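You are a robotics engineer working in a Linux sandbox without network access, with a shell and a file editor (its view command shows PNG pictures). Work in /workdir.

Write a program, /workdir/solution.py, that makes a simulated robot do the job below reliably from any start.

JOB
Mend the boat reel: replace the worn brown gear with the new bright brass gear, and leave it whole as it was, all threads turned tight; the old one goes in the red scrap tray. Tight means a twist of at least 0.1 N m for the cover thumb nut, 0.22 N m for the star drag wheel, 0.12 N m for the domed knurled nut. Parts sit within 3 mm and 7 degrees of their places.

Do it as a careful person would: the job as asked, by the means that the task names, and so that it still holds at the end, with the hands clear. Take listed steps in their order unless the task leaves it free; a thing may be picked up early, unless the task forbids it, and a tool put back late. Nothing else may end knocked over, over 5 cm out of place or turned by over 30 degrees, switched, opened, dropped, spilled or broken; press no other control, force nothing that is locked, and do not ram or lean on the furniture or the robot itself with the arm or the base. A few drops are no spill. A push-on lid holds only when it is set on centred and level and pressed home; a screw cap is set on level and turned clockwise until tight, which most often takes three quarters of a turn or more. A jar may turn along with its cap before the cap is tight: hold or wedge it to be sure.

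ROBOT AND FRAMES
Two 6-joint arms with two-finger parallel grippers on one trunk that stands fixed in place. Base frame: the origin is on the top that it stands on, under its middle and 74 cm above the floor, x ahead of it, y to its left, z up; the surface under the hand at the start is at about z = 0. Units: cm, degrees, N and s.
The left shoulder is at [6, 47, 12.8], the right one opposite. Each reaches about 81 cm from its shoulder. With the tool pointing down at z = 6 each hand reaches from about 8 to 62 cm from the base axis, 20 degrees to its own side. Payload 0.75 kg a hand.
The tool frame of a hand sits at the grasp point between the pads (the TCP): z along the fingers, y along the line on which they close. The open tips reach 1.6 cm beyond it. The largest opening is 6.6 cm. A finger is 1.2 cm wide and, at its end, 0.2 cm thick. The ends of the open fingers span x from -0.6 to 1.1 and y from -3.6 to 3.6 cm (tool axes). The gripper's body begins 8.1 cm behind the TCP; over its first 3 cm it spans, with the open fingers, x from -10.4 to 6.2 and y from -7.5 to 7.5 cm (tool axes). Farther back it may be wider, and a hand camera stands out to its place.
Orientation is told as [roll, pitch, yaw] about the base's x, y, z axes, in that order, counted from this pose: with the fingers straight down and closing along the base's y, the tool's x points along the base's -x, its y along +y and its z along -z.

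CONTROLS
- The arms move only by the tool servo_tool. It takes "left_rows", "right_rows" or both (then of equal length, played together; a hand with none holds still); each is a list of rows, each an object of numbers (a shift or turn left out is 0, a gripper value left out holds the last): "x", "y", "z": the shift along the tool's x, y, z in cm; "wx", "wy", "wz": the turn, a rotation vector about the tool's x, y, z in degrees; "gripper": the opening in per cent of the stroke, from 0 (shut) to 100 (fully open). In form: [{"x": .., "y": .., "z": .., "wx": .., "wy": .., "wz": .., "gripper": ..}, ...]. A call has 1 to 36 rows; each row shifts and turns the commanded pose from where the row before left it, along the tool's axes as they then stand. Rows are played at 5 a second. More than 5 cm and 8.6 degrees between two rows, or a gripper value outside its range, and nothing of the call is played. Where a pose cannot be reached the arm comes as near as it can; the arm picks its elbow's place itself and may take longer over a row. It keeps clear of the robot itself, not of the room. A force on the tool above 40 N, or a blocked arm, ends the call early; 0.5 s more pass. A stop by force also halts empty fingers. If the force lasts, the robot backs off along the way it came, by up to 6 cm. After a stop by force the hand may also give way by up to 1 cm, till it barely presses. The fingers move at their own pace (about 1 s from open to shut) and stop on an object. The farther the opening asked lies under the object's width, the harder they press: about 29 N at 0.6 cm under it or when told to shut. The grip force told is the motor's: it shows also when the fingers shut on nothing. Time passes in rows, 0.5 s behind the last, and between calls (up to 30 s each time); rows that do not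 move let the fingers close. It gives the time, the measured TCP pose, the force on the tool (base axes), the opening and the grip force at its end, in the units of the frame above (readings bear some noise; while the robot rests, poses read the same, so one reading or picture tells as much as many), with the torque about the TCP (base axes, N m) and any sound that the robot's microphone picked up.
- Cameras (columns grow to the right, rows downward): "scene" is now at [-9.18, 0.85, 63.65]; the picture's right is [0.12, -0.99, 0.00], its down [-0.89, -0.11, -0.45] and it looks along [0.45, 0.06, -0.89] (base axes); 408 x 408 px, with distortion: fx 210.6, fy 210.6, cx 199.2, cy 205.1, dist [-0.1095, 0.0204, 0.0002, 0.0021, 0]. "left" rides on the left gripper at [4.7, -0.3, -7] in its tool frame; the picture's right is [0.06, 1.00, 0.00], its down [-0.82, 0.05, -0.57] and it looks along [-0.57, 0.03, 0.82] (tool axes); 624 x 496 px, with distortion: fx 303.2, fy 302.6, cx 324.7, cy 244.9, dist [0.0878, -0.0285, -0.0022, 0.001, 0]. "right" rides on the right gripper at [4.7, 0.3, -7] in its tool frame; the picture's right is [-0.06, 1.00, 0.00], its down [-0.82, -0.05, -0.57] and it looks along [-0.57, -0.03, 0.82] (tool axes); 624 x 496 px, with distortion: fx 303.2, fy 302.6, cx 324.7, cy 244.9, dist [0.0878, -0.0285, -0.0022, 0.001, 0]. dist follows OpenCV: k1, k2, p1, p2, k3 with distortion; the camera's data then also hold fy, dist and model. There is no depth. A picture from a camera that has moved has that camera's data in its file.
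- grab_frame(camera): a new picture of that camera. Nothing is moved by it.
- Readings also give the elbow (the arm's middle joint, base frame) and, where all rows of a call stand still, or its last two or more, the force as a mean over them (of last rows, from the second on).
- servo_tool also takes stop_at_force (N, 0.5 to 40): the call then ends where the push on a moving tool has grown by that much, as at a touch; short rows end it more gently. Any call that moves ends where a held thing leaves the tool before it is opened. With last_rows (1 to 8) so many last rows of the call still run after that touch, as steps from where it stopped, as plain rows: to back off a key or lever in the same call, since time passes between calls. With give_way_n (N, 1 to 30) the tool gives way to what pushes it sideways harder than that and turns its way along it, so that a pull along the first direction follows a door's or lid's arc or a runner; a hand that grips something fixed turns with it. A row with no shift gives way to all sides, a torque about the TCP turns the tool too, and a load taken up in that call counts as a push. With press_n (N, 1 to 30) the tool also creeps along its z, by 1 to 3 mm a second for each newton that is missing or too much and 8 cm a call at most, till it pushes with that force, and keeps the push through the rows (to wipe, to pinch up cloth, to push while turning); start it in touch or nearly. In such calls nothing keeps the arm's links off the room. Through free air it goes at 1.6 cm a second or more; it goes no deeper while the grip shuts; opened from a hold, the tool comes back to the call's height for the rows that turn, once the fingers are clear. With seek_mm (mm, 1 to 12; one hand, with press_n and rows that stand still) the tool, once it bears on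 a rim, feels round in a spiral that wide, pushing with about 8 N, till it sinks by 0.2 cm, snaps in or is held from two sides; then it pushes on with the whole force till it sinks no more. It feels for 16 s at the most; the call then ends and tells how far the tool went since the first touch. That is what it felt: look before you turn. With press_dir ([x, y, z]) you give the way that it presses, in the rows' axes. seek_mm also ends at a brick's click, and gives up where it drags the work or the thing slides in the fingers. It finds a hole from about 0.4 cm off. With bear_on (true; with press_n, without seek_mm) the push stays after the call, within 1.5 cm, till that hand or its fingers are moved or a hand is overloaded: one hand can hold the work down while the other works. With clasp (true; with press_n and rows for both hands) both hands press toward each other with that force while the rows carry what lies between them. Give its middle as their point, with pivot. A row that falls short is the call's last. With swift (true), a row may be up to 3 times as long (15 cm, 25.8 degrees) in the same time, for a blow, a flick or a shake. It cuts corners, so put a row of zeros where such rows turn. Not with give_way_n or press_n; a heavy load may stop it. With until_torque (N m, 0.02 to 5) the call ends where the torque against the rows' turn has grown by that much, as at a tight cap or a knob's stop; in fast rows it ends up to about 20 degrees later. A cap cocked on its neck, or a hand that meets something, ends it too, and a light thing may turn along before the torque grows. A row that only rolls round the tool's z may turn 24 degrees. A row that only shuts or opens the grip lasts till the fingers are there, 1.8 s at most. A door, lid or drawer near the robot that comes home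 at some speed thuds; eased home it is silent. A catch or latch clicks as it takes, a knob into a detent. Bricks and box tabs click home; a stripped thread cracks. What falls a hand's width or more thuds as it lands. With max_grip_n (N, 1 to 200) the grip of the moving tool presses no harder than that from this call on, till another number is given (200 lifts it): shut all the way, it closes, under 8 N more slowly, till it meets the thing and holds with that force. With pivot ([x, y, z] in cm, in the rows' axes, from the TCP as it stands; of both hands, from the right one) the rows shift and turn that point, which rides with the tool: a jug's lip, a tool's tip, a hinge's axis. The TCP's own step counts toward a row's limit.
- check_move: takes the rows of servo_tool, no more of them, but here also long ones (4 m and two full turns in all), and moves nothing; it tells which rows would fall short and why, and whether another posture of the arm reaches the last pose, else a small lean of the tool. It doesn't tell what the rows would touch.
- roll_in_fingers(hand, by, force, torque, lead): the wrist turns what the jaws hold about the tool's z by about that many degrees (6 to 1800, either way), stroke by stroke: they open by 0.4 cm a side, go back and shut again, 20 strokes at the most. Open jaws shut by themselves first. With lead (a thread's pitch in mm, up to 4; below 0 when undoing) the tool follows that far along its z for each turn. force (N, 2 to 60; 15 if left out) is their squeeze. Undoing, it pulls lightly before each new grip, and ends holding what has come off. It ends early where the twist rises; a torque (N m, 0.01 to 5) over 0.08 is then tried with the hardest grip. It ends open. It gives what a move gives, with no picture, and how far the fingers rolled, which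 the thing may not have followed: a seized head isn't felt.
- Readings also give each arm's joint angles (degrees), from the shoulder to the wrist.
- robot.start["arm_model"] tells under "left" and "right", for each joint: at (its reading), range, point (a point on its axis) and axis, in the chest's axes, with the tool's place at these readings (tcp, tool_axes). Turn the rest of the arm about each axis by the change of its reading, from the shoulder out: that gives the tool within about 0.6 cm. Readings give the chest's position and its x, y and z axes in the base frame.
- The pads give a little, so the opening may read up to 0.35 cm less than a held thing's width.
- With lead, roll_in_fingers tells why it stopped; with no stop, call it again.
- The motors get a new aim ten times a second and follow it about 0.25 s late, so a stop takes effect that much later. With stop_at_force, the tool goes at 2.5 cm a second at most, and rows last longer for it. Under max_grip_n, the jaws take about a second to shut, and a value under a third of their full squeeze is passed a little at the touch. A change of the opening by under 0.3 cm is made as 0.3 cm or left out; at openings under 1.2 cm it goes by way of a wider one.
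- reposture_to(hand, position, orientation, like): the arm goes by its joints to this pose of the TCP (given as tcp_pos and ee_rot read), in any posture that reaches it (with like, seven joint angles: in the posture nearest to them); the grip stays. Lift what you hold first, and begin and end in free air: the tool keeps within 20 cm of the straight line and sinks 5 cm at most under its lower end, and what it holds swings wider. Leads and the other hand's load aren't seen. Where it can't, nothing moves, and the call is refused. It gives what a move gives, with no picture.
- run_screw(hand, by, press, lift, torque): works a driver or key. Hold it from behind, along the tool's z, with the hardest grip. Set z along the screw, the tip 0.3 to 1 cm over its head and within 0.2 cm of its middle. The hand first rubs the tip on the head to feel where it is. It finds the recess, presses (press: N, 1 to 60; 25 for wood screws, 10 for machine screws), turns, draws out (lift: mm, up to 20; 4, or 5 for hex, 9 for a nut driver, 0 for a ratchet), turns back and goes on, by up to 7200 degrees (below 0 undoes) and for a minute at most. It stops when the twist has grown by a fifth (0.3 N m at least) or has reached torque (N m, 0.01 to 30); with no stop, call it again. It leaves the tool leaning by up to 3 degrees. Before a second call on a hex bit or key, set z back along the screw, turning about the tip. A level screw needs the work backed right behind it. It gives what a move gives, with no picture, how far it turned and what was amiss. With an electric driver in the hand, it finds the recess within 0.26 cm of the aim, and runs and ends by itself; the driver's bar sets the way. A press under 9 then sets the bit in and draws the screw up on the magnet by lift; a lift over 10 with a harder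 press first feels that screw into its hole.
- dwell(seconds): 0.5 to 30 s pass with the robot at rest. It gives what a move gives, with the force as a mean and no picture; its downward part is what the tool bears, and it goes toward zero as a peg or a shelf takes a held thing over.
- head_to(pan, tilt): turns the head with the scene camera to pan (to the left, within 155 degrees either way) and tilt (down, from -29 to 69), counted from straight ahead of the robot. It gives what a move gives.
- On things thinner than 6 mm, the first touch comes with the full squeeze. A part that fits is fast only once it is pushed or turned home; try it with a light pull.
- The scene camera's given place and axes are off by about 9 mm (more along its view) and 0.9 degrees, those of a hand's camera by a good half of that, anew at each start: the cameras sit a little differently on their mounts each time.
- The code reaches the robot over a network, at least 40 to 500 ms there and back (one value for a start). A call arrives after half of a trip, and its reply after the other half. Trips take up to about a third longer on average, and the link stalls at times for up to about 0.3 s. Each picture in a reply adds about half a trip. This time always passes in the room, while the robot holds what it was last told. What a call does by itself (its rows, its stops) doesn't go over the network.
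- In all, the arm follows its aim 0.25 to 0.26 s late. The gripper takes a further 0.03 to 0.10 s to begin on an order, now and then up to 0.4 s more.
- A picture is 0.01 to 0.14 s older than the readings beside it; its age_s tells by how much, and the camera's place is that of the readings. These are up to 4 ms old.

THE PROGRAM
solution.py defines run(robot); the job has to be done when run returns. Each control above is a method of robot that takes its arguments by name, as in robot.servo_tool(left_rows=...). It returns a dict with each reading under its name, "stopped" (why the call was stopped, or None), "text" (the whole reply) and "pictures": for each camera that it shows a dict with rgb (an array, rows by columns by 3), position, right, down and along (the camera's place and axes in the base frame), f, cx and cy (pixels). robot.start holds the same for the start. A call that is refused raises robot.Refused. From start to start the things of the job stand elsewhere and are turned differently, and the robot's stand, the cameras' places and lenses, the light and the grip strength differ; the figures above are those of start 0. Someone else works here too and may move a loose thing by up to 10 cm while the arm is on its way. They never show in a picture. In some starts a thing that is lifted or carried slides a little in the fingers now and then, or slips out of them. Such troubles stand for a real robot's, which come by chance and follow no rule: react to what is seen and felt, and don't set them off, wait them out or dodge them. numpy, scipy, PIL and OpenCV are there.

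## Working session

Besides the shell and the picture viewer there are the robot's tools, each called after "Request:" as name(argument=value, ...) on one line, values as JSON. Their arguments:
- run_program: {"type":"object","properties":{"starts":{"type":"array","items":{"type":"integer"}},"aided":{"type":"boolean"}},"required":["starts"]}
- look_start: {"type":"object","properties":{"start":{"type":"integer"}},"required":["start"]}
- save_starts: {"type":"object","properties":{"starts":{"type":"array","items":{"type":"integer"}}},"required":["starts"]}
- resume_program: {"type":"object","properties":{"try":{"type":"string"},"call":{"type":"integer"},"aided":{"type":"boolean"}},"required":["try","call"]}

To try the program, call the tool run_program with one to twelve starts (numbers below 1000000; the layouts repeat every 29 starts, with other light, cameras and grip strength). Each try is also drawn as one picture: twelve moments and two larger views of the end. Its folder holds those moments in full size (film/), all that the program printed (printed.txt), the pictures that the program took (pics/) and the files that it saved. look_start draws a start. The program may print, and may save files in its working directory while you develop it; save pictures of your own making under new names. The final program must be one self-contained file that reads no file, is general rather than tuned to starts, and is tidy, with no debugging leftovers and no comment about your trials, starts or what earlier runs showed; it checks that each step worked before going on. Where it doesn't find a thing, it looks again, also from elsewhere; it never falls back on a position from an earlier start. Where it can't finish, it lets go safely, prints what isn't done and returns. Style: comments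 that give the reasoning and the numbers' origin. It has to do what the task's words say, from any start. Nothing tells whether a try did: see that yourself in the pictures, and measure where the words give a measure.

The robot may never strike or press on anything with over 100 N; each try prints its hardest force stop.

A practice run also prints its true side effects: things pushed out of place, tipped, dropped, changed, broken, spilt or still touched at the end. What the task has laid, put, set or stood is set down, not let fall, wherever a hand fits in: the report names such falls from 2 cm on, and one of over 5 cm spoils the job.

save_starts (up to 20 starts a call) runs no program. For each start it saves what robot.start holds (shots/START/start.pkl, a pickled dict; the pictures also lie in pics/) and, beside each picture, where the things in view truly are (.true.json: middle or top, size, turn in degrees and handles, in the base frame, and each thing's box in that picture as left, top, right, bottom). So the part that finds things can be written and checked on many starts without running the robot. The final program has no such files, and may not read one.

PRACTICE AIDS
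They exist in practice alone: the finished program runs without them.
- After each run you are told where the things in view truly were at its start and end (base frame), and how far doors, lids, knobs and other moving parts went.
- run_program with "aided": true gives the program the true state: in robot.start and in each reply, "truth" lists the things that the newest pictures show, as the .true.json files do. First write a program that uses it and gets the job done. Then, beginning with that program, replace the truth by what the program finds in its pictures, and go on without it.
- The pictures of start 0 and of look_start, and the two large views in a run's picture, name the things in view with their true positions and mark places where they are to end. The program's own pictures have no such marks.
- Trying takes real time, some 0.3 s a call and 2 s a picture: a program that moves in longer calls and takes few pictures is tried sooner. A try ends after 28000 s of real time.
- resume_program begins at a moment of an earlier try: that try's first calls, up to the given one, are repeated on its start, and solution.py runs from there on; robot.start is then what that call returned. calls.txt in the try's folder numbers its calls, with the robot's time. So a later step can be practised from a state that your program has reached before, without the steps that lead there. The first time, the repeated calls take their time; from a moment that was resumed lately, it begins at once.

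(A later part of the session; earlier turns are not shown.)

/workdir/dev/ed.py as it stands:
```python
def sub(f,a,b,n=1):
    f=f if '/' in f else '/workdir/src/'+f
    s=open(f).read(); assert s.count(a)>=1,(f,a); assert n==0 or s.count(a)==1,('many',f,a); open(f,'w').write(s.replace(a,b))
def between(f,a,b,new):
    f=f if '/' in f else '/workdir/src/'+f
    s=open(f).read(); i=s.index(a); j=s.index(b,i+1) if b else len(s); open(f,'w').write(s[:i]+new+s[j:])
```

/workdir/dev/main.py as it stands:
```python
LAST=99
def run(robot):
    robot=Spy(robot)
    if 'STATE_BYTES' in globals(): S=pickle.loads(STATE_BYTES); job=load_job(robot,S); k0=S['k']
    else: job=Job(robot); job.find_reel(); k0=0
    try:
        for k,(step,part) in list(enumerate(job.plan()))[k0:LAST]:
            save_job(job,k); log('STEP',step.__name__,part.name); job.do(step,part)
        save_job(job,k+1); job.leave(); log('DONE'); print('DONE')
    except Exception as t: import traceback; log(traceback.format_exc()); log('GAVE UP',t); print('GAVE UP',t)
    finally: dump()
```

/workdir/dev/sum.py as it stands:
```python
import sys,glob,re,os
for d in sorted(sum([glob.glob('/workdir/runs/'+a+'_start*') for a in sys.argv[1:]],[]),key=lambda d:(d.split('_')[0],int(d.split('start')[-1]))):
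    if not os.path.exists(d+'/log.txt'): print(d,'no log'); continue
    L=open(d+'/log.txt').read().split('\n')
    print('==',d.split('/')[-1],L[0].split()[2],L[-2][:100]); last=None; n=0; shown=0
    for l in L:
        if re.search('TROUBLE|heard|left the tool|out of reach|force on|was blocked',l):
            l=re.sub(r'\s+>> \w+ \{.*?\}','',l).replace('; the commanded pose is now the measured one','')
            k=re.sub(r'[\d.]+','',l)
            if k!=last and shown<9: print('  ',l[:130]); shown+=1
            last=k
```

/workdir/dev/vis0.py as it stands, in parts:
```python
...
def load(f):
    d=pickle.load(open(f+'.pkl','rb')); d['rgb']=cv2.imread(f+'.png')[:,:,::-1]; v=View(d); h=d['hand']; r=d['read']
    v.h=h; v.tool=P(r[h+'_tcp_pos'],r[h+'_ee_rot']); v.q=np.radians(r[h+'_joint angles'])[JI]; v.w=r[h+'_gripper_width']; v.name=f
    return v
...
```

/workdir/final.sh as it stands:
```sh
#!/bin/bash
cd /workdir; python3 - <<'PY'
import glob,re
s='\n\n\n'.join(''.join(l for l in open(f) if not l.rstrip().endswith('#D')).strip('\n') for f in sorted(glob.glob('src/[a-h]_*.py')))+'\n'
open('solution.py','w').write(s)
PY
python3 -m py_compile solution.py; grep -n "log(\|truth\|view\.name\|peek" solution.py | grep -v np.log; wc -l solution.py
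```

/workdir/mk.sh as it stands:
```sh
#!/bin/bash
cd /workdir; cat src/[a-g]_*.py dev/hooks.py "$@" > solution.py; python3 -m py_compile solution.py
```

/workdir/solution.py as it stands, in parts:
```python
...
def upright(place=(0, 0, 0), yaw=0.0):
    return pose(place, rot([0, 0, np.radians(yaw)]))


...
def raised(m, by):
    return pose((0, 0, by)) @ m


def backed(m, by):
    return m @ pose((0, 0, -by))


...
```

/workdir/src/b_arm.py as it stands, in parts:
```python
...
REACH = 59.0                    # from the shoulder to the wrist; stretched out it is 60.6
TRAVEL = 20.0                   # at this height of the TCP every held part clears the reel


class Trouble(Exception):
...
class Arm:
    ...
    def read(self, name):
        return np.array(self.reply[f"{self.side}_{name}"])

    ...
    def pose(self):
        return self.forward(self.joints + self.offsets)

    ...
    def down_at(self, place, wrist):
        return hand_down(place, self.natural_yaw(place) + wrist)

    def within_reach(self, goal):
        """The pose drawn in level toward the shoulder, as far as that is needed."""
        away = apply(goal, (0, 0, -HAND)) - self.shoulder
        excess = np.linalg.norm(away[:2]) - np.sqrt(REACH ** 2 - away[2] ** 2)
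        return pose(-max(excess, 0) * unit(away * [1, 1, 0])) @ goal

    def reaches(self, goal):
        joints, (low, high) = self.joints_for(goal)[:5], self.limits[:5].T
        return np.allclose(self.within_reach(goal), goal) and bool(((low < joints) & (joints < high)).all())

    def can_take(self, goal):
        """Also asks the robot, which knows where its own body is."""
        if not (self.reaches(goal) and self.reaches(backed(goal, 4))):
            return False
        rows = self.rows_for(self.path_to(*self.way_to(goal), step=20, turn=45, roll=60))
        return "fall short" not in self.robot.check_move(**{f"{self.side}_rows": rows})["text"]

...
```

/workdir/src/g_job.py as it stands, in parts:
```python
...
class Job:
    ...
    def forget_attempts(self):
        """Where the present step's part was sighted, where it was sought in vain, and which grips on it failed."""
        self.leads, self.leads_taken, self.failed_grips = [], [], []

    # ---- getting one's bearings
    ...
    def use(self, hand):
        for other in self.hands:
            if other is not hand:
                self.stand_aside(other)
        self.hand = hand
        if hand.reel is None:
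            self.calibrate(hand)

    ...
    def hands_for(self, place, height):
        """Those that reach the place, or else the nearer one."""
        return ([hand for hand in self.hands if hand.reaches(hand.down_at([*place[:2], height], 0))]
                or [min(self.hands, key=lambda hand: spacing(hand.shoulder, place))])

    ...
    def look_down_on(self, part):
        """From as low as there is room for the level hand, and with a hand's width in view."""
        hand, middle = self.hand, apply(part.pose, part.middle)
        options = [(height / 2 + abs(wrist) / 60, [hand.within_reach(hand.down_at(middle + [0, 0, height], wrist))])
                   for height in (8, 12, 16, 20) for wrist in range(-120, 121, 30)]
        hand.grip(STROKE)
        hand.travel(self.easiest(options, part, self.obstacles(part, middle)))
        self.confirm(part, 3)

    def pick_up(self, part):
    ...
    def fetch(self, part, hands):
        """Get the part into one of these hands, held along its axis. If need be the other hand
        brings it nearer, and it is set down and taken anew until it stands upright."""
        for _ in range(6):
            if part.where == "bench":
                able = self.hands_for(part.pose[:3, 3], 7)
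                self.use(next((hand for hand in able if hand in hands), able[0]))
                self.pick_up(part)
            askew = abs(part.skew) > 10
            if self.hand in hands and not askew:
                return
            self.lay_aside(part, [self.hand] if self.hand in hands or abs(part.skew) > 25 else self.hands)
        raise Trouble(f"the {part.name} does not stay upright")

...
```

```bash
cd /workdir; ls runs/044_start1003 runs/044_start1003/pics | tail -40; tail -110 runs/044_start1003/calls.txt | cut -c1-110 | awk '{printf "%s | ", $0} END {print ""}' | cut -c1-5000
```

```text
518_left.json
518_left.png
546_left.json
546_left.png
561_left.json
561_left.png
564_scene.json
564_scene.png
566_scene.json
566_scene.png
568_scene.json
568_scene.png
571_right.json
571_right.png
573_right.json
573_right.png
575_right.json
575_right.png
577_right.json
577_right.png
579_right.json
579_right.png
581_right.json
581_right.png
583_right.json
583_right.png
585_right.json
585_right.png
587_right.json
587_right.png
591_right.json
591_right.png
594_right.json
594_right.png
598_right.json
598_right.png
612_right.json
612_right.png
625_right.json
625_right.png
491 850.8 s servo_tool | 492 851.2 s grab_frame | 493 853.6 s servo_tool | 494 854.6 s servo_tool | 495 855.7 s servo_tool | 496 856.8 s servo_tool | 497 857.9 s servo_tool | 498 859.0 s servo_tool | 499 860.1 s servo_tool | 500 861.1 s servo_tool | 501 862.3 s servo_tool | 502 863.4 s servo_tool | 503 864.5 s servo_tool | 504 865.9 s servo_tool | 505 867.8 s servo_tool | 506 868.1 s grab_frame | 507 874.5 s servo_tool | 508 876.1 s head_to | 509 876.6 s grab_frame | 510 880.2 s head_to | 511 880.6 s grab_frame | 512 884.3 s head_to | 513 884.8 s grab_frame | 514 890.6 s servo_tool | 515 892.3 s servo_tool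 | 516 892.7 s grab_frame | 517 894.6 s servo_tool | 518 895.0 s grab_frame | 519 896.4 s servo_tool | 520 896.8 s grab_frame | 521 898.3 s servo_tool | 522 898.6 s grab_frame | 523 900.8 s servo_tool | 524 901.2 s grab_frame | 525 903.8 s servo_tool | 526 904.3 s grab_frame | 527 907.0 s servo_tool | 528 907.4 s grab_frame | 529 909.9 s servo_tool | 530 910.3 s grab_frame | 531 912.5 s servo_tool | 532 912.9 s grab_frame | 533 914.2 s servo_tool | 534 914.7 s check_move | 535 918.6 s servo_tool | 536 919.0 s grab_frame | 537 920.0 s check_move | 538 925.1 s servo_tool | 539 925.6 s grab_frame | 540 926.7 s check_move | 541 931.6 s servo_tool | 542 932.0 s grab_frame | 543 933.0 s check_move | 544 934.3 s servo_tool | 545 935.7 s servo_tool | 546 936.8 s servo_tool | 547 937.9 s servo_tool | 548 939.0 s servo_tool | 549 940.2 s servo_tool | 550 941.4 s servo_tool | 551 942.5 s servo_tool | 552 944.3 s servo_tool | 553 946.0 s servo_tool | 554 947.2 s check_move | 555 952.9 s servo_tool | 556 953.2 s grab_frame | 557 955.7 s servo_tool | 558 956.9 s servo_tool | 559 958.0 s servo_tool | 560 959.1 s servo_tool | 561 960.2 s servo_tool | 562 961.3 s servo_tool | 563 962.4 s servo_tool | 564 963.4 s servo_tool | 565 964.6 s servo_tool | 566 965.7 s servo_tool | 567 968.1 s servo_tool | 568 970.0 s servo_tool | 569 970.6 s grab_frame | 570 977.4 s servo_tool | 571 978.7 s servo_tool | 572 980.1 s servo_tool | 573 982.0 s servo_tool | 574 983.1 s servo_tool | 575 984.4 s servo_tool | 576 986.3 s servo_tool | 577 987.5 s servo_tool | 578 988.8 s servo_tool | 579 990.6 s servo_tool | 580 991.8 s servo_tool | 581 993.1 s servo_tool | 582 994.2 s servo_tool | 583 995.5 s servo_tool | 584 996.8 s servo_tool | 585 997.9 s servo_tool | 586 999.0 s servo_tool | 587 1000.4 s servo_tool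 | 588 1001.5 s servo_tool | 589 1002.5 s servo_tool | 590 1003.9 s servo_tool | 591 1005.0 s servo_tool | 592 1006.1 s servo_tool | 593 1007.4 s servo_tool | 594 1008.6 s servo_tool | 595 1009.6 s servo_tool | 596 1010.9 s servo_tool | 597 1012.0 s servo_tool | 598 1013.1 s servo_tool | 599 1014.5 s servo_tool | 600 1015.7 s servo_tool | 
```

View /workdir/runs/044_start1003/film.png

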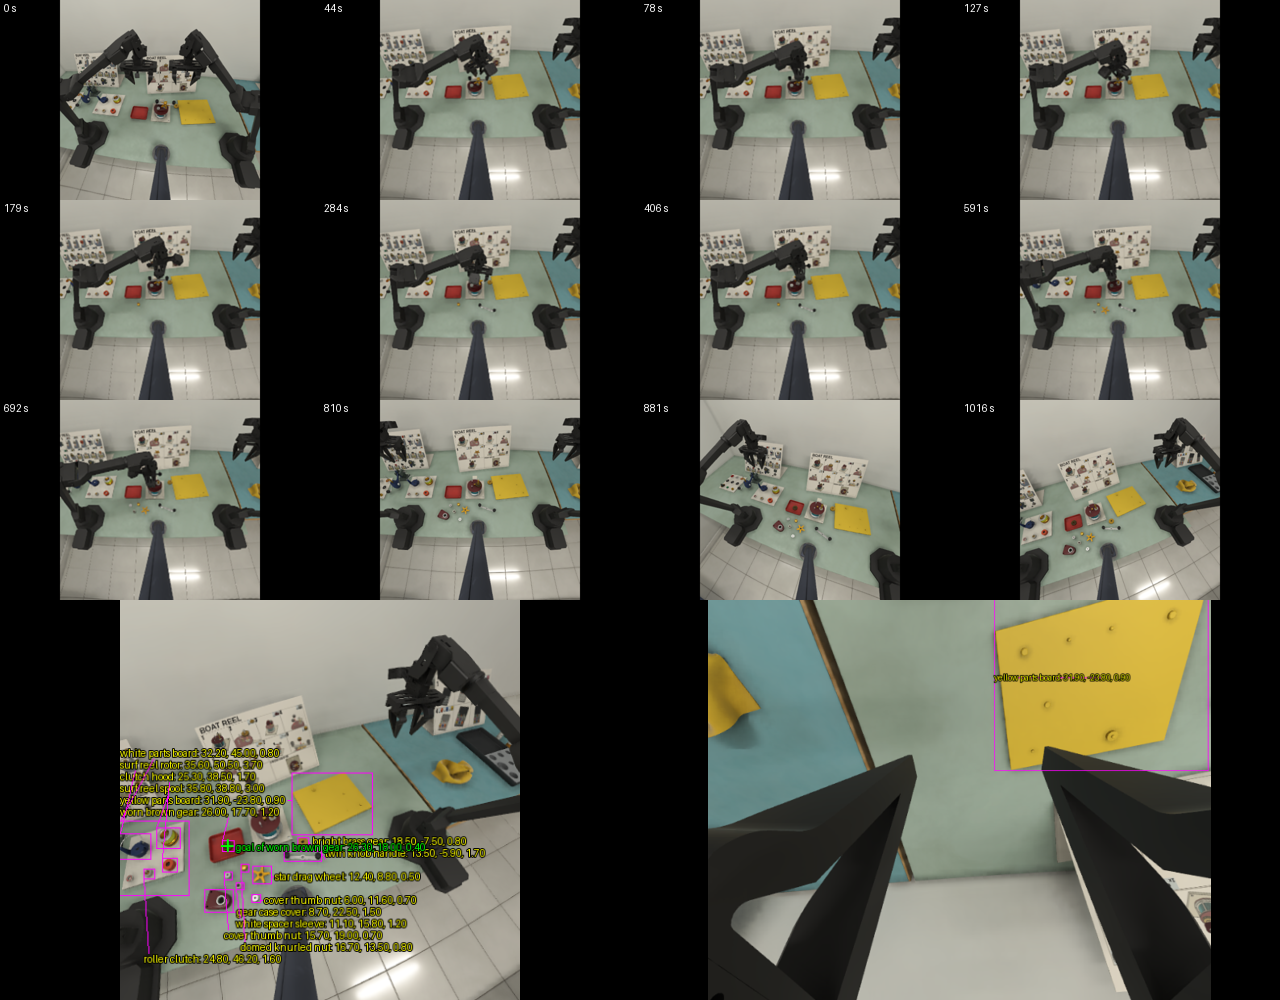

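```bash
cd /workdir && cat > /tmp/e3.py <<'EOF'
exec(open('/workdir/dev/ed.py').read())
sub('g_job.py','''        options = [(height / 2 + abs(wrist) / 60, [hand.within_reach(hand.down_at(middle + [0, 0, height], wrist))])
                   for height in (8, 12, 16, 20) for wrist in range(-120, 121, 30)]
''','''
        def above(height, wrist):       # drawn in so far that the way down to it is within reach, too
            return raised(hand.within_reach(hand.down_at(middle + [0, 0, height + APPROACH], wrist)), -APPROACH)

        options = [(height / 2 + abs(wrist) / 60, [above(height, wrist)])
                   for height in (8, 12, 16, 20) for wrist in range(-120, 121, 30)]
''')
sub('b_arm.py','self.reaches(backed(goal, 4))','self.reaches(backed(goal, APPROACH))')
sub('b_arm.py','''TRAVEL = 20.0                   # at this height of the TCP every held part clears the reel
''','''TRAVEL = 20.0                   # at this height of the TCP every held part clears the reel
APPROACH = 4.0                  # so far before its grip the fingertips are clear of every part
''')
sub('g_job.py','''                able = self.hands_for(part.pose[:3, 3], 7)
                self.use(next((hand for hand in able if hand in hands), able[0]))
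                self.pick_up(part)
''','''                self.use(min(self.hands_for(part.pose[:3, 3], 7),
                             key=lambda hand: self.failed_hands.count(hand) + 2.5 * (hand not in hands)))
                self.failed_hands.append(self.hand)
                self.pick_up(part)
''')
sub('g_job.py','''If need be the other hand
        brings it nearer, and it is set down and taken anew until it stands upright."""''','''If they do not reach it, or
        have failed three times, the other hand brings it nearer. A fallen part is set down and taken
        anew until it stands upright."""''')
sub('g_job.py','''        """Where the present step's part was sighted, where it was sought in vain, and which grips on it failed."""
        self.leads, self.leads_taken, self.failed_grips = [], [], []
''','''        """Until a part is picked up, these keep where it was sighted and what was tried in vain."""
        self.leads, self.leads_taken, self.failed_grips, self.failed_hands = [], [], [], []
''')
EOF
python3 /tmp/e3.py; ./final.sh; cp solution.py backup/final_045.py; ./mk.sh dev/main.py; python3 -c "print([ (s,s%29) for s in (1001,1002,1003,1004,1005,1006)])"; python3 - <<'EOF'
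import json,glob
for s in range(29):
    f=glob.glob(f'/workdir/shots/{s}/pics/*scene*.true.json')+glob.glob(f'/workdir/shots/{s}/*scene*.true.json')
    out={}
    for g in glob.glob(f'/workdir/shots/{s}/**/*.true.json',recursive=True):
        d=json.load(open(g)); d=d if isinstance(d,list) else d.get('things',d)
        for t in d:
            if isinstance(t,dict) and 'centre' in t:
                if 'domed' in t['name']: out['reel']=t['centre'][:2]
                if 'bright' in t['name']: out['gear']=t['centre']
    print(s,out,end='; ')
EOF
```

```text
1755 solution.py
[(1001, 15), (1002, 16), (1003, 17), (1004, 18), (1005, 19), (1006, 20)]
0 {'gear': [15.8, -12.1, 1.6], 'reel': [22.0, -0.3]}; 1 {'gear': [14.5, -5.7, 0.8], 'reel': [27.0, -5.3]}; 2 {'gear': [13.5, -12.2, 0.8], 'reel': [27.0, -5.3]}; 3 {'gear': [20.4, -16.9, 1.6], 'reel': [22.0, -0.3]}; 4 {'gear': [24.8, -22.5, 1.5], 'reel': [27.0, -5.3]}; 5 {'gear': [16.5, 11.0, 0.8], 'reel': [27.0, -0.3]}; 6 {'gear': [23.6, -15.7, 1.6], 'reel': [22.0, -0.3]}; 7 {'gear': [13.7, -17.4, 1.2], 'reel': [22.0, -0.3]}; 8 {'gear': [29.8, -16.0, 1.6], 'reel': [22.0, -0.3]}; 9 {'gear': [15.8, -15.5, 1.6], 'reel': [27.0, 4.7]}; 10 {'gear': [1.4, -16.2, 1.2], 'reel': [22.0, -0.3]}; 11 {'gear': [3.7, -16.2, 0.8], 'reel': [27.0, -15.3]}; 12 {'gear': [14.4, 10.1, 0.8], 'reel': [27.0, -5.3]}; 13 {'gear': [11.2, -15.6, 0.8], 'reel': [22.0, -0.3]}; 14 {'gear': [33.6, -16.8, 1.2], 'reel': [27.0, -10.3]}; 15 {'gear': [16.4, -18.9, 1.6], 'reel': [22.0, -0.3]}; 16 {'gear': [22.3, -19.6, 1.6], 'reel': [27.0, 4.7]}; 17 {'gear': [34.7, -9.1, 1.2], 'reel': [27.0, -0.3]}; 18 {'gear': [9.4, -23.6, 0.8], 'reel': [27.0, -5.3]}; 19 {'gear': [15.6, -15.4, 1.6], 'reel': [22.0, -0.3]}; 20 {'gear': [22.4, -15.9, 1.6], 'reel': [22.0, -5.3]}; 21 {'gear':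 [33.6, -14.4, 1.2], 'reel': [27.0, -5.3]}; 22 {'gear': [28.9, -19.9, 1.6], 'reel': [27.0, -0.3]}; 23 {'gear': [8.2, -22.9, 1.3], 'reel': [22.0, -0.3]}; 24 {'gear': [25.4, -21.7, 1.6], 'reel': [27.0, -5.3]}; 25 {'gear': [16.4, -33.0, 1.2], 'reel': [22.0, -10.3]}; 26 {'gear': [26.4, -20.6, 1.6], 'reel': [27.0, 4.7]}; 27 {'gear': [6.3, -10.9, 0.8], 'reel': [27.0, -5.3]}; 28 {'gear': [36.0, -3.1, 0.8], 'reel': [22.0, -0.3]}; 
```

Request:
run_program(starts=[1003,291,294,295,300,301,304,315,318], aided=true)

```text
start 1003: the program ran to its end; ended at 2143 s after 1244 calls; force stops 0; side effects: none; picture: runs/045_start1003/film.png
truly, at the start (base frame, cm): bright brass gear middle [34.7, -9.1, 1.2], turned 20.0 degrees; gear case cover middle [27.0, 1.0, 9.9], turned -90.0 degrees; twin knob handle middle [27.0, -0.3, 15.6], turned -90.0 degrees; cover thumb nut middle [29.1, 3.8, 11.3], turned -90.0 degrees; cover thumb nut middle [24.9, 3.8, 11.3], turned -90.0 degrees; star drag wheel middle [27.0, -0.5, 13.2], turned -90.0 degrees; domed knurled nut middle [27.0, -0.3, 15.3], turned -90.0 degrees; red scrap tray top [26.3, 18.0, 0.4], turned -90.0 degrees; red scrap tray middle [26.3, 18.0, 1.1], turned -90.0 degrees; yellow parts board middle [31.9, -23.8, 0.9], turned -83.0 degrees; leaflet middle [58.2, -4.2, 13.3], turned -81.0 degrees; clutch hood middle [25.3, 38.5, 1.7], turned -90.0 degrees; surf reel spool middle [35.8, 38.8, 3.0], turned -90.0 degrees
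truly, at the end (base frame, cm): gear case cover middle [27.0, 1.0, 9.9], turned -89.0 degrees; twin knob handle middle [27.0, -0.3, 15.6], turned -91.0 degrees; cover thumb nut middle [29.1, 3.8, 11.3], turned 50.0 degrees; cover thumb nut middle [24.9, 3.8, 11.3], turned 58.0 degrees; star drag wheel middle [26.9, -0.5, 13.2], turned -127.0 degrees; domed knurled nut middle [27.0, -0.3, 15.3], turned 77.0 degrees; worn brown gear middle [25.9, 18.3, 1.2], turned -80.0 degrees; red scrap tray top [26.4, 17.9, 0.4], turned -90.0 degrees; surf reel spool middle [35.8, 38.8, 3.0], turned -90.0 degrees; clutch hood middle [25.3, 38.5, 1.7], turned -90.0 degrees; roller clutch middle [24.8, 46.2, 1.6], turned -90.0 degrees; surf reel rotor middle [35.6, 50.5, 3.7], turned -90.0 degrees; white parts board middle [32.2, 45.0, 0.8], turned -90.0 degrees; pinion bearing middle [24.8, 52.8, 1.6], turned -90.0 degrees; yellow parts board middle [31.9, -23.8, 0.9], turned -83.0 degrees; red scrap tray middle [26.4, 17.9, 1.1], turned -90.0 degrees
DONE

start 291: the program ran to its end; ended at 1686 s after 1268 calls; force stops 0; side effects: none; picture: runs/045_start291/film.png
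truly, at the start (base frame, cm): bright brass gear middle [14.5, -5.7, 0.8], turned -176.0 degrees; gear case cover middle [27.0, -4.0, 9.9], turned -90.0 degrees; twin knob handle middle [27.0, -5.3, 15.6], turned -90.0 degrees; cover thumb nut middle [29.1, -1.2, 11.3], turned -90.0 degrees; cover thumb nut middle [24.9, -1.2, 11.3], turned -90.0 degrees; star drag wheel middle [27.0, -5.5, 13.2], turned -90.0 degrees; domed knurled nut middle [27.0, -5.3, 15.3], turned -90.0 degrees; red scrap tray top [26.3, 13.0, 0.4], turned -90.0 degrees; red scrap tray middle [26.3, 13.0, 1.1], turned -90.0 degrees; yellow parts board middle [31.2, -26.0, 0.9], turned -90.0 degrees; clutch hood middle [25.3, 33.5, 1.7], turned -90.0 degrees; surf reel spool middle [35.8, 33.8, 3.0], turned -90.0 degrees; roller clutch middle [24.8, 41.2, 1.6], turned -90.0 degrees; leaflet middle [60.2, 1.9, 13.3], turned -88.0 degrees; white parts board middle [32.2, 40.0, 0.8], turned -90.0 degrees; surf reel rotor middle [35.6, 45.5, 3.7], turned -90.0 degrees
truly, at the end (base frame, cm): gear case cover middle [27.0, -4.1, 9.9], turned -90.0 degrees; twin knob handle middle [27.0, -5.3, 15.6], turned -90.0 degrees; cover thumb nut middle [24.9, -1.2, 11.3], turned 57.0 degrees; star drag wheel middle [26.8, -5.3, 13.2], turned -172.0 degrees; domed knurled nut middle [27.0, -5.3, 15.3], turned 53.0 degrees; worn brown gear middle [26.5, 13.5, 1.2], turned -122.0 degrees; red scrap tray top [26.3, 13.0, 0.4], turned -90.0 degrees; surf reel spool middle [35.8, 33.8, 3.0], turned -90.0 degrees; surf reel rotor middle [35.6, 45.5, 3.7], turned -90.0 degrees; roller clutch middle [24.8, 41.2, 1.6], turned -90.0 degrees; clutch hood middle [25.3, 33.5, 1.7], turned -90.0 degrees; pinion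 bearing middle [24.8, 47.8, 1.6], turned -90.0 degrees; white parts board middle [32.2, 40.0, 0.8], turned -90.0 degrees; yellow parts board middle [31.2, -26.0, 0.9], turned -90.0 degrees; red scrap tray middle [26.3, 13.0, 1.1], turned -90.0 degrees; leaflet middle [60.7, 59.0, 13.3], turned -90.0 degrees
DONE

start 294: the program ran to its end; ended at 1648 s after 1167 calls; force stops 0; side effects: none; picture: runs/045_start294/film.png
truly, at the start (base frame, cm): bright brass gear middle [24.8, -22.5, 1.5], turned 122.0 degrees; gear case cover middle [27.0, -4.0, 9.9], turned -90.0 degrees; white spacer sleeve middle [27.0, -5.3, 11.5], turned -90.0 degrees; twin knob handle middle [27.0, -5.3, 15.6], turned -90.0 degrees; cover thumb nut middle [29.1, -1.2, 11.3], turned -90.0 degrees; cover thumb nut middle [24.9, -1.2, 11.3], turned -90.0 degrees; star drag wheel middle [27.0, -5.5, 13.2], turned -90.0 degrees; domed knurled nut middle [27.0, -5.3, 15.3], turned -90.0 degrees; red scrap tray top [26.3, 13.0, 0.4], turned -90.0 degrees; red scrap tray middle [26.3, 13.0, 1.1], turned -90.0 degrees; yellow parts board middle [32.4, -31.2, 0.9], turned -116.0 degrees; surf reel spool middle [35.8, 33.8, 3.0], turned -90.0 degrees; clutch hood middle [25.3, 33.5, 1.7], turned -90.0 degrees; leaflet middle [62.8, -1.8, 13.3], turned -92.0 degrees
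truly, at the end (base frame, cm): gear case cover middle [27.0, -4.1, 9.9], turned -90.0 degrees; twin knob handle middle [27.0, -5.3, 15.6], turned -91.0 degrees; cover thumb nut middle [24.9, -1.2, 11.3], turned 50.0 degrees; star drag wheel middle [27.2, -5.4, 13.2], turned -27.0 degrees; domed knurled nut middle [27.0, -5.3, 15.3], turned 82.0 degrees; worn brown gear middle [26.4, 12.8, 1.2], turned -133.0 degrees; red scrap tray top [26.3, 13.0, 0.4], turned -90.0 degrees; surf reel spool middle [35.8, 33.8, 3.0], turned -90.0 degrees; surf reel rotor middle [35.6, 45.5, 3.7], turned -90.0 degrees; roller clutch middle [24.8, 41.2, 1.6], turned -90.0 degrees; clutch hood middle [25.3, 33.5, 1.7], turned -90.0 degrees; pinion bearing middle [24.8, 47.8, 1.6], turned -90.0 degrees; white parts board middle [32.2, 40.0, 0.8], turned -90.0 degrees; yellow parts board middle [32.4, -31.2, 0.9], turned -116.0 degrees; red scrap tray middle [26.3, 13.0, 1.1], turned -90.0 degrees; leaflet middle [60.7, 59.0, 13.3], turned -90.0 degrees
DONE

start 295: the program ran to its end; ended at 1620 s after 1145 calls; force stops 0; side effects: none; picture: runs/045_start295/film.png
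truly, at the start (base frame, cm): bright brass gear middle [16.5, 11.0, 0.8], turned 171.0 degrees; gear case cover middle [27.0, 1.0, 9.9], turned -90.0 degrees; twin knob handle middle [27.0, -0.3, 15.6], turned -90.0 degrees; cover thumb nut middle [29.1, 3.8, 11.3], turned -90.0 degrees; cover thumb nut middle [24.9, 3.8, 11.3], turned -90.0 degrees; star drag wheel middle [27.0, -0.5, 13.2], turned -90.0 degrees; domed knurled nut middle [27.0, -0.3, 15.3], turned -90.0 degrees; red scrap tray top [26.3, 18.0, 0.4], turned -90.0 degrees; red scrap tray middle [26.3, 18.0, 1.1], turned -90.0 degrees; surf reel spool middle [35.8, 38.8, 3.0], turned -90.0 degrees; clutch hood middle [25.3, 38.5, 1.7], turned -90.0 degrees; white parts board middle [32.2, 45.0, 0.8], turned -90.0 degrees; roller clutch middle [24.8, 46.2, 1.6], turned -90.0 degrees; yellow parts board middle [31.2, -21.0, 0.9], turned -90.0 degrees; leaflet middle [56.3, -3.9, 13.3], turned -84.0 degrees; surf reel rotor middle [35.6, 50.5, 3.7], turned -90.0 degrees
truly, at the end (base frame, cm): gear case cover middle [27.0, 1.0, 9.9], turned -90.0 degrees; twin knob handle middle [27.0, -0.3, 15.6], turned -90.0 degrees; cover thumb nut middle [29.1, 3.8, 11.3], turned 41.0 degrees; cover thumb nut middle [24.9, 3.8, 11.3], turned 52.0 degrees; star drag wheel middle [27.2, -0.1, 13.2], turned 45.0 degrees; domed knurled nut middle [27.0, -0.3, 15.3], turned 96.0 degrees; worn brown gear middle [25.4, 18.2, 1.2], turned -126.0 degrees; red scrap tray top [25.5, 18.2, 0.4], turned -90.0 degrees; surf reel spool middle [35.8, 38.8, 3.0], turned -90.0 degrees; clutch hood middle [25.3, 38.5, 1.7], turned -90.0 degrees; roller clutch middle [24.8, 46.2, 1.6], turned -90.0 degrees; surf reel rotor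 middle [35.6, 50.5, 3.7], turned -90.0 degrees; white parts board middle [32.2, 45.0, 0.8], turned -90.0 degrees; pinion bearing middle [24.8, 52.8, 1.6], turned -90.0 degrees; yellow parts board middle [31.2, -21.0, 0.9], turned -90.0 degrees; red scrap tray middle [25.5, 18.2, 1.1], turned -90.0 degrees
DONE

start 300: the program ran to its end; ended at 2073 s after 997 calls; force stops 0; side effects: none; picture: runs/045_start300/film.png
truly, at the start (base frame, cm): bright brass gear middle [1.4, -16.2, 1.2], turned 116.0 degrees; gear case cover middle [22.0, 1.0, 9.9], turned -90.0 degrees; twin knob handle middle [22.0, -0.3, 15.6], turned -90.0 degrees; cover thumb nut middle [24.1, 3.8, 11.3], turned -90.0 degrees; cover thumb nut middle [19.9, 3.8, 11.3], turned -90.0 degrees; star drag wheel middle [22.0, -0.5, 13.2], turned -90.0 degrees; domed knurled nut middle [22.0, -0.3, 15.3], turned -90.0 degrees; red scrap tray top [21.3, 18.0, 0.4], turned -90.0 degrees; leaflet middle [48.6, -9.5, 13.3], turned -106.0 degrees; red scrap tray middle [21.3, 18.0, 1.1], turned -90.0 degrees; yellow parts board middle [15.3, -21.5, 0.9], turned -73.0 degrees; surf reel spool middle [30.8, 38.8, 3.0], turned -90.0 degrees; clutch hood middle [20.3, 38.5, 1.7], turned -90.0 degrees
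truly, at the end (base frame, cm): bright brass gear middle [22.0, -0.3, 9.6], turned 61.0 degrees; gear case cover middle [22.0, 0.9, 9.9], turned -90.0 degrees; white spacer sleeve middle [14.0, 27.1, 1.2], turned -86.0 degrees; twin knob handle middle [2.2, 16.0, 1.7], turned -108.0 degrees; cover thumb nut middle [27.6, 29.0, 0.7], turned 13.0 degrees; cover thumb nut middle [19.9, 3.8, 11.3], turned 102.0 degrees; star drag wheel middle [10.3, 20.1, 0.5], turned 66.0 degrees; domed knurled nut middle [11.3, 14.1, 0.8], turned -7.0 degrees; worn brown gear middle [21.1, 17.8, 1.2], turned -67.0 degrees; red scrap tray top [21.3, 18.0, 0.4], turned -90.0 degrees; red scrap tray middle [21.3, 18.0, 1.1], turned -90.0 degrees; yellow parts board middle [15.3, -21.5, 0.9], turned -73.0 degrees; surf reel spool middle [30.8, 38.8, 3.0], turned -90.0 degrees; clutch hood middle [20.3, 38.5, 1.7], turned -90.0 degrees; surf reel rotor middle [30.6, 50.5, 3.7], turned -90.0 degrees; white parts board middle [27.2, 45.0, 0.8], turned -90.0 degrees
GAVE UP the far thumb nut is not where it was

start 301: the program ran to its end; ended at 1645 s after 1141 calls; force stops 0; side effects: none; picture: runs/045_start301/film.png
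truly, at the start (base frame, cm): bright brass gear middle [3.7, -16.2, 0.8], turned 49.0 degrees; gear case cover middle [27.0, -14.0, 9.9], turned -90.0 degrees; white spacer sleeve middle [27.0, -15.3, 11.5], turned -90.0 degrees; twin knob handle middle [27.0, -15.3, 15.6], turned -90.0 degrees; cover thumb nut middle [29.1, -11.2, 11.3], turned -90.0 degrees; cover thumb nut middle [24.9, -11.2, 11.3], turned -90.0 degrees; star drag wheel middle [27.0, -15.5, 13.2], turned -90.0 degrees; domed knurled nut middle [27.0, -15.3, 15.3], turned -90.0 degrees; red scrap tray top [26.3, 3.0, 0.4], turned -90.0 degrees; surf reel rotor middle [35.6, 35.5, 3.7], turned -90.0 degrees; pinion bearing middle [24.8, 37.8, 1.6], turned -90.0 degrees; roller clutch middle [24.8, 31.2, 1.6], turned -90.0 degrees; white parts board middle [32.2, 30.0, 0.8], turned -90.0 degrees; yellow parts board middle [31.2, -36.0, 0.9], turned -90.0 degrees; surf reel spool middle [35.8, 23.8, 3.0], turned -90.0 degrees; leaflet middle [60.7, 49.0, 13.3], turned -90.0 degrees
truly, at the end (base frame, cm): gear case cover middle [27.0, -14.1, 9.9], turned -90.0 degrees; white spacer sleeve middle [27.0, -15.3, 11.5], turned -83.0 degrees; twin knob handle middle [27.0, -15.3, 15.6], turned -90.0 degrees; cover thumb nut middle [24.9, -11.2, 11.3], turned 115.0 degrees; star drag wheel middle [27.2, -15.4, 13.2], turned -30.0 degrees; domed knurled nut middle [27.0, -15.3, 15.3], turned -120.0 degrees; worn brown gear middle [26.3, 2.9, 1.2], turned -154.0 degrees; red scrap tray top [26.2, 2.7, 0.4], turned -90.0 degrees; surf reel rotor middle [35.6, 35.5, 3.7], turned -90.0 degrees; pinion bearing middle [24.8, 37.8, 1.6], turned -90.0 degrees; yellow parts board middle [31.2, -36.0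, 0.9], turned -90.0 degrees; roller clutch middle [24.8, 31.2, 1.6], turned -90.0 degrees; white parts board middle [32.2, 30.0, 0.8], turned -90.0 degrees; surf reel spool middle [35.8, 23.8, 3.0], turned -90.0 degrees; clutch hood middle [25.3, 23.5, 1.7], turned -90.0 degrees; leaflet middle [60.7, 49.0, 13.3], turned -90.0 degrees
DONE

start 304: the program ran to its end; ended at 1715 s after 1188 calls; force stops 0; side effects: none; picture: runs/045_start304/film.png
truly, at the start (base frame, cm): bright brass gear middle [33.6, -16.8, 1.2], turned -46.0 degrees; gear case cover middle [27.0, -9.0, 9.9], turned -90.0 degrees; twin knob handle middle [27.0, -10.3, 15.6], turned -90.0 degrees; cover thumb nut middle [29.1, -6.2, 11.3], turned -90.0 degrees; cover thumb nut middle [24.9, -6.2, 11.3], turned -90.0 degrees; star drag wheel middle [27.0, -10.5, 13.2], turned -90.0 degrees; domed knurled nut middle [27.0, -10.3, 15.3], turned -90.0 degrees; red scrap tray top [26.3, 8.0, 0.4], turned -90.0 degrees; surf reel rotor middle [35.6, 40.5, 3.7], turned -90.0 degrees; pinion bearing middle [24.8, 42.8, 1.6], turned -90.0 degrees; roller clutch middle [24.8, 36.2, 1.6], turned -90.0 degrees; yellow parts board middle [31.2, -31.0, 0.9], turned -90.0 degrees; white parts board middle [32.2, 35.0, 0.8], turned -90.0 degrees; surf reel spool middle [35.8, 28.8, 3.0], turned -90.0 degrees; clutch hood middle [25.3, 28.5, 1.7], turned -90.0 degrees; leaflet middle [58.3, -20.1, 13.3], turned -82.0 degrees
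truly, at the end (base frame, cm): gear case cover middle [27.0, -9.0, 9.9], turned -90.0 degrees; twin knob handle middle [27.0, -10.3, 15.6], turned -90.0 degrees; cover thumb nut middle [24.9, -6.2, 11.3], turned 180.0 degrees; star drag wheel middle [27.2, -10.4, 13.2], turned -27.0 degrees; domed knurled nut middle [27.0, -10.3, 15.3], turned 43.0 degrees; worn brown gear middle [26.3, 8.1, 1.2], turned -67.0 degrees; red scrap tray top [26.4, 7.8, 0.4], turned -90.0 degrees; surf reel rotor middle [35.6, 40.5, 3.7], turned -90.0 degrees; pinion bearing middle [24.8, 42.8, 1.6], turned -90.0 degrees; roller clutch middle [24.8, 36.2, 1.6], turned -90.0 degrees; surf reel spool middle [35.8, 28.8, 3.0], turned -90.0 degrees; white parts board middle [32.2, 35.0, 0.8], turned -90.0 degrees; clutch hood middle [25.3, 28.5, 1.7], turned -90.0 degrees; yellow parts board middle [31.2, -31.0, 0.9], turned -90.0 degrees; leaflet middle [60.7, 54.0, 13.3], turned -90.0 degrees; leaflet middle [58.3, -20.1, 13.3], turned -82.0 degrees
DONE

start 315: the program ran to its end; ended at 1905 s after 1407 calls; force stops 0; side effects: none; picture: runs/045_start315/film.png
truly, at the start (base frame, cm): bright brass gear middle [16.4, -33.0, 1.2], turned -104.0 degrees; gear case cover middle [22.0, -9.0, 9.9], turned -90.0 degrees; twin knob handle middle [22.0, -10.3, 15.6], turned -90.0 degrees; cover thumb nut middle [19.9, -6.2, 11.3], turned -90.0 degrees; star drag wheel middle [22.0, -10.5, 13.2], turned -90.0 degrees; domed knurled nut middle [22.0, -10.3, 15.3], turned -90.0 degrees; red scrap tray top [21.3, 8.0, 0.4], turned -90.0 degrees; surf reel rotor middle [30.6, 40.5, 3.7], turned -90.0 degrees; yellow parts board middle [29.0, -35.5, 0.9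], turned -83.0 degrees; pinion bearing middle [19.8, 42.8, 1.6], turned -90.0 degrees; white parts board middle [27.2, 35.0, 0.8], turned -90.0 degrees; roller clutch middle [19.8, 36.2, 1.6], turned -90.0 degrees; surf reel spool middle [30.8, 28.8, 3.0], turned -90.0 degrees; leaflet middle [55.7, 54.0, 13.3], turned -90.0 degrees; leaflet middle [55.2, -20.6, 13.3], turned -92.0 degrees; clutch hood middle [20.3, 28.5, 1.7], turned -90.0 degrees
truly, at the end (base frame, cm): gear case cover middle [22.0, -9.1, 9.9], turned -90.0 degrees; twin knob handle middle [22.0, -10.3, 15.6], turned -91.0 degrees; cover thumb nut middle [19.9, -6.2, 11.3], turned 48.0 degrees; star drag wheel middle [21.8, -10.4, 13.2], turned -157.0 degrees; domed knurled nut middle [22.0, -10.3, 15.3], turned 38.0 degrees; worn brown gear middle [21.0, 7.9, 1.2], turned -67.0 degrees; red scrap tray top [21.3, 8.0, 0.4], turned -90.0 degrees; surf reel rotor middle [30.6, 40.5, 3.7], turned -90.0 degrees; surf reel spool middle [30.8, 28.8, 3.0], turned -90.0 degrees; pinion bearing middle [19.8, 42.8, 1.6], turned -90.0 degrees; yellow parts board middle [29.0, -35.5, 0.9], turned -83.0 degrees; roller clutch middle [19.8, 36.2, 1.6], turned -90.0 degrees; white parts board middle [27.2, 35.0, 0.8], turned -90.0 degrees; clutch hood middle [20.3, 28.5, 1.7], turned -90.0 degrees; leaflet middle [55.7, 54.0, 13.3], turned -90.0 degrees; leaflet middle [55.2, -20.6, 13.3], turned -92.0 degrees
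DONE

start 318: the program ran to its end; ended at 2001 s after 1222 calls; force stops 0; side effects: none; picture: runs/045_start318/film.png
truly, at the start (base frame, cm): bright brass gear middle [36.0, -3.1, 0.8], turned -42.0 degrees; gear case cover middle [22.0, 1.0, 9.9], turned -90.0 degrees; twin knob handle middle [22.0, -0.3, 15.6], turned -90.0 degrees; cover thumb nut middle [24.1, 3.8, 11.3], turned -90.0 degrees; cover thumb nut middle [19.9, 3.8, 11.3], turned -90.0 degrees; star drag wheel middle [22.0, -0.5, 13.2], turned -90.0 degrees; domed knurled nut middle [22.0, -0.3, 15.3], turned -90.0 degrees; red scrap tray top [21.3, 18.0, 0.4], turned -90.0 degrees; red scrap tray middle [21.3, 18.0, 1.1], turned -90.0 degrees; yellow parts board middle [26.2, -21.0, 0.9], turned -90.0 degrees; leaflet middle [56.1, -8.4, 13.3], turned -88.0 degrees; surf reel spool middle [30.8, 38.8, 3.0], turned -90.0 degrees; clutch hood middle [20.3, 38.5, 1.7], turned -90.0 degrees
truly, at the end (base frame, cm): gear case cover middle [22.0, 0.9, 9.9], turned -90.0 degrees; twin knob handle middle [22.0, -0.3, 15.6], turned 89.0 degrees; cover thumb nut middle [24.1, 3.8, 11.3], turned -46.0 degrees; cover thumb nut middle [19.9, 3.8, 11.3], turned 61.0 degrees; star drag wheel middle [22.1, -0.1, 13.2], turned 58.0 degrees; domed knurled nut middle [22.0, -0.3, 15.3], turned 45.0 degrees; worn brown gear middle [21.1, 17.9, 1.2], turned -82.0 degrees; red scrap tray top [21.3, 18.0, 0.4], turned -90.0 degrees; surf reel spool middle [30.8, 38.8, 3.0], turned -90.0 degrees; surf reel rotor middle [30.6, 50.5, 3.7], turned -90.0 degrees; clutch hood middle [20.3, 38.5, 1.7], turned -90.0 degrees; white parts board middle [27.2, 45.0, 0.8], turned -90.0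 degrees; roller clutch middle [19.8, 46.2, 1.6], turned -90.0 degrees; pinion bearing middle [19.8, 52.8, 1.6], turned -90.0 degrees; yellow parts board middle [26.2, -21.0, 0.9], turned -90.0 degrees; red scrap tray middle [21.3, 18.0, 1.1], turned -90.0 degrees
DONE
```

```bash
cd /workdir; python3 dev/sum.py 045 | cut -c1-260
```

```text
== 045_start291 right [1268] DONE
   [552] stopped in row 2 (left hand): the held thing left the tool
   [552] TROUBLE the left arm was stopped on its way (stopped in row 2 (left hand): the held thing left the tool)
== 045_start294 right [1167] DONE
== 045_start295 left [1145] DONE
== 045_start300 left [997] GAVE UP the far thumb nut is not where it was
   [76] stopped in row 8 (left hand): the held thing left the tool
   [76] TROUBLE the left arm was stopped on its way (stopped in row 8 (left hand): the held thing left the tool)
   [794] TROUBLE the far thumb nut is not where it was
== 045_start301 right [1141] DONE
   [956] stopped in row 19 (right hand): the held thing left the tool
   [958] TROUBLE the fingers did not get hold of the star drag wheel
== 045_start304 right [1188] DONE
== 045_start315 right [1407] DONE
   [539] TROUBLE the new gear is not where it was
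   [1082] TROUBLE the spacer sleeve does not go onto its pin
== 045_start318 left [1222] DONE
   [1065] TROUBLE the handle is not where it was
== 045_start1003 left [1244] DONE
   [1147] heard: thud | stopped in row 8 (left hand): the held thing left the tool
   [1147] TROUBLE the left arm was stopped on its way (stopped in row 8 (left hand): the held thing left the tool)
```

```bash
cd /workdir && grep -n "far thumb\|TROUBLE" runs/045_start300/log.txt | grep -v " turn \|inhand" | cut -c1-200 | head -60
```

```text
24:[76] TROUBLE the left arm was stopped on its way (stopped in row 8 (left hand): the held thing left the tool; the commanded pose is now the measured one)
85:[292] STEP remove far thumb nut
87:[295] onpin p0295 far thumb nut 0.97 [-0.   -0.    0.04 -0.33  0.74 -0.13] TRUE [24.1, 3.8, 11.3] y-90 t0 [19.9, 3.8, 11.3] y-90 t0
96:[343] lift far thumb nut True 1.86 [-4.3  8.9 -5.3]
97:[343] lift far thumb nut True 1.86 [-4.3  8.9 -5.3]
98:[343] spot far thumb nut [22.  29.5  0. ] 1.3
101:[357] laid far thumb nut [ 21.86  29.6    0.01   0.29   0.08 107.73]
102:[358] onbench p0358 far thumb nut 0.38 [21.85 29.23  0.67] lean 0 TRUE [22.0, 29.0, 0.7] y16 t0 [19.9, 3.8, 11.3] y-90 t0
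213:[756] STEP mount far thumb nut
215:[760] onbench p0760 far thumb nut 0.36 [21.89 29.33  0.68] lean 0 TRUE [22.0, 29.0, 0.7] y16 t0 [19.9, 3.8, 11.3] y102 t0
217:[763] onbench p0763 far thumb nut 0.36 [21.91 29.41  0.71] lean 0 TRUE [22.0, 29.0, 0.7] y16 t0 [19.9, 3.8, 11.3] y102 t0
219:[773] picked far thumb nut 1.86 [ 0.02 -0.    0.08  0.17  0.17  0.1 ] skew 30
220:[774] spot far thumb nut [27.5 29.5  0. ] 1.5910868067548414
224:[789] laid far thumb nut [27.53 29.29  0.06 -1.31  0.46 95.8 ]
225:[790] onbench p0790 far thumb nut 0.44 [27.65 29.04  1.03] lean 90 TRUE [27.6, 29.0, 0.7] y13 t0 [19.9, 3.8, 11.3] y102 t0
227:[794] onbench p0794 far thumb nut 0.36 [27.57 29.21  0.67] lean 0 TRUE [27.6, 29.0, 0.7] y13 t0 [19.9, 3.8, 11.3] y102 t0
228:[794] TROUBLE the far thumb nut is not where it was
229:[799] search far thumb nut p0799 [(0.61, array([26.44, 33.44,  1.41]), 90)] TRUE [27.6, 29.0, 0.7] y13 t0 [19.9, 3.8, 11.3] y102 t0
230:[802] search far thumb nut p0802 [(0.61, array([26.44, 33.44,  1.41]), 90)] TRUE [27.6, 29.0, 0.7] y13 t0 [19.9, 3.8, 11.3] y102 t0
231:[805] search far thumb nut p0805 [(0.61, array([26.44, 33.44,  1.41]), 90)] TRUE [27.6, 29.0, 0.7] y13 t0 [19.9, 3.8, 11.3] y102 t0
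232:[808] search far thumb nut scene [(0.61, array([26.44, 33.44,  1.41]), 90)] TRUE [27.6, 29.0, 0.7] y13 t0 [19.9, 3.8, 11.3] y102 t0
233:[810] search far thumb nut scene [(0.61, array([26.44, 33.44,  1.41]), 90)] TRUE [27.6, 29.0, 0.7] y13 t0 [19.9, 3.8, 11.3] y102 t0
234:[812] search far thumb nut scene [(0.75, array([ 1.88, 14.  ,  1.41]), 90)] TRUE [27.6, 29.0, 0.7] y13 t0 [19.9, 3.8, 11.3] y102 t0
236:[816] onbench p0816 far thumb nut 0.44 [ 1.83 14.67  1.  ] lean 90 TRUE [27.6, 29.0, 0.7] y13 t0 [19.9, 3.8, 11.3] y102 t0
238:[819] onbench p0819 far thumb nut 0.26 [ 2.67 13.11  1.  ] lean 90 TRUE [27.6, 29.0, 0.7] y13 t0 [19.9, 3.8, 11.3] y102 t0
239:[819] TROUBLE the far thumb nut is not where it was
240:[824] search far thumb nut p0824 [(0.61, array([26.44, 33.44,  1.41]), 90)] TRUE [27.6, 29.0, 0.7] y13 t0 [19.9, 3.8, 11.3] y102 t0
241:[827] search far thumb nut p0827 [(0.61, array([26.44, 33.44,  1.41]), 90)] TRUE [27.6, 29.0, 0.7] y13 t0 [19.9, 3.8, 11.3] y102 t0
242:[830] search far thumb nut p0830 [(0.61, array([26.44, 33.44,  1.41]), 90)] TRUE [27.6, 29.0, 0.7] y13 t0 [19.9, 3.8, 11.3] y102 t0
243:[833] search far thumb nut scene [(0.65, array([ 3.08, 17.58,  1.41]), 90)] TRUE [27.6, 29.0, 0.7] y13 t0 [19.9, 3.8, 11.3] y102 t0
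245:[837] onbench p0837 far thumb nut 0.46 [ 3.41 19.04  1.01] lean 90 TRUE [27.6, 29.0, 0.7] y13 t0 [19.9, 3.8, 11.3] y102 t0
247:[840] onbench p0840 far thumb nut 0.51 [ 2.64 18.02  1.02] lean 90 TRUE [27.6, 29.0, 0.7] y13 t0 [19.9, 3.8, 11.3] y102 t0
249:[843] onbench p0843 far thumb nut 0.37 [ 2.34 16.38  1.02] lean 90 TRUE [27.6, 29.0, 0.7] y13 t0 [19.9, 3.8, 11.3] y102 t0
250:[843] TROUBLE the far thumb nut is not where it was
251:[848] search far thumb nut p0848 [(0.61, array([26.44, 33.44,  1.41]), 90)] TRUE [27.6, 29.0, 0.7] y13 t0 [19.9, 3.8, 11.3] y102 t0
252:[851] search far thumb nut p0851 [(0.61, array([26.44, 33.44,  1.41]), 90)] TRUE [27.6, 29.0, 0.7] y13 t0 [19.9, 3.8, 11.3] y102 t0
253:[854] search far thumb nut p0854 [(0.61, array([26.44, 33.44,  1.41]), 90)] TRUE [27.6, 29.0, 0.7] y13 t0 [19.9, 3.8, 11.3] y102 t0
254:[857] search far thumb nut scene [(0.61, array([26.44, 33.44,  1.41]), 90)] TRUE [27.6, 29.0, 0.7] y13 t0 [19.9, 3.8, 11.3] y102 t0
255:[859] search far thumb nut scene [(0.61, array([26.44, 33.44,  1.41]), 90)] TRUE [27.6, 29.0, 0.7] y13 t0 [19.9, 3.8, 11.3] y102 t0
256:[861] search far thumb nut scene [(0.85, array([ 1.95, 14.24,  1.41]), 90)] TRUE [27.6, 29.0, 0.7] y13 t0 [19.9, 3.8, 11.3] y102 t0
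258:[865] onbench p0865 far thumb nut 0.35 [ 2.13 14.6   0.99] lean 90 TRUE [27.6, 29.0, 0.7] y13 t0 [19.9, 3.8, 11.3] y102 t0
259:[865] TROUBLE the far thumb nut is not where it was
260:[870] search far thumb nut p0870 [(0.61, array([26.44, 33.44,  1.41]), 90)] TRUE [27.6, 29.0, 0.7] y13 t0 [19.9, 3.8, 11.3] y102 t0
261:[873] search far thumb nut p0873 [(0.61, array([26.44, 33.44,  1.41]), 90)] TRUE [27.6, 29.0, 0.7] y13 t0 [19.9, 3.8, 11.3] y102 t0
262:[876] search far thumb nut p0876 [(0.61, array([26.44, 33.44,  1.41]), 90)] TRUE [27.6, 29.0, 0.7] y13 t0 [19.9, 3.8, 11.3] y102 t0
263:[879] search far thumb nut scene [(0.61, array([26.44, 33.44,  1.41]), 90)] TRUE [27.6, 29.0, 0.7] y13 t0 [19.9, 3.8, 11.3] y102 t0
264:[881] search far thumb nut scene [(0.61, array([26.44, 33.44,  1.41]), 90)] TRUE [27.6, 29.0, 0.7] y13 t0 [19.9, 3.8, 11.3] y102 t0
265:[883] search far thumb nut scene [(0.61, array([26.44, 33.44,  1.41]), 90)] TRUE [27.6, 29.0, 0.7] y13 t0 [19.9, 3.8, 11.3] y102 t0
266:[885] search far thumb nut p0885 [(0.61, array([26.44, 33.44,  1.41]), 90)] TRUE [27.6, 29.0, 0.7] y13 t0 [19.9, 3.8, 11.3] y102 t0
267:[887] search far thumb nut p0887 [(0.64, array([15.63,  8.12,  1.41]), 90)] TRUE [27.6, 29.0, 0.7] y13 t0 [19.9, 3.8, 11.3] y102 t0
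269:[892] onbench p0892 far thumb nut 0.17 [16.71  7.97  2.22] lean 90 TRUE [27.6, 29.0, 0.7] y13 t0 [19.9, 3.8, 11.3] y102 t0
270:[892] TROUBLE the far thumb nut is not where it was
271:[897] search far thumb nut p0897 [(0.61, array([26.44, 33.44,  1.41]), 90)] TRUE [27.6, 29.0, 0.7] y13 t0 [19.9, 3.8, 11.3] y102 t0
272:[900] search far thumb nut p0900 [(0.61, array([26.44, 33.44,  1.41]), 90)] TRUE [27.6, 29.0, 0.7] y13 t0 [19.9, 3.8, 11.3] y102 t0
273:[903] search far thumb nut p0903 [(0.61, array([26.44, 33.44,  1.41]), 90)] TRUE [27.6, 29.0, 0.7] y13 t0 [19.9, 3.8, 11.3] y102 t0
274:[906] search far thumb nut scene [(0.61, array([26.44, 33.44,  1.41]), 90)] TRUE [27.6, 29.0, 0.7] y13 t0 [19.9, 3.8, 11.3] y102 t0
275:[908] search far thumb nut scene [(0.63, array([18.78, -3.16, 12.35]), 90)] TRUE [27.6, 29.0, 0.7] y13 t0 [19.9, 3.8, 11.3] y102 t0
277:[912] onbench p0912 far thumb nut 0.39 [21.54 -1.04 12.29] lean 71 TRUE [27.6, 29.0, 0.7] y13 t0 [19.9, 3.8, 11.3] y102 t0
278:[912] TROUBLE the far thumb nut is not where it was
279:[917] onpin p0917 far thumb nut 0.1 [ 0.   -0.   -0.06  0.12  0.12 -0.02] TRUE [27.6, 29.0, 0.7] y13 t0 [19.9, 3.8, 11.3] y102 t0
```

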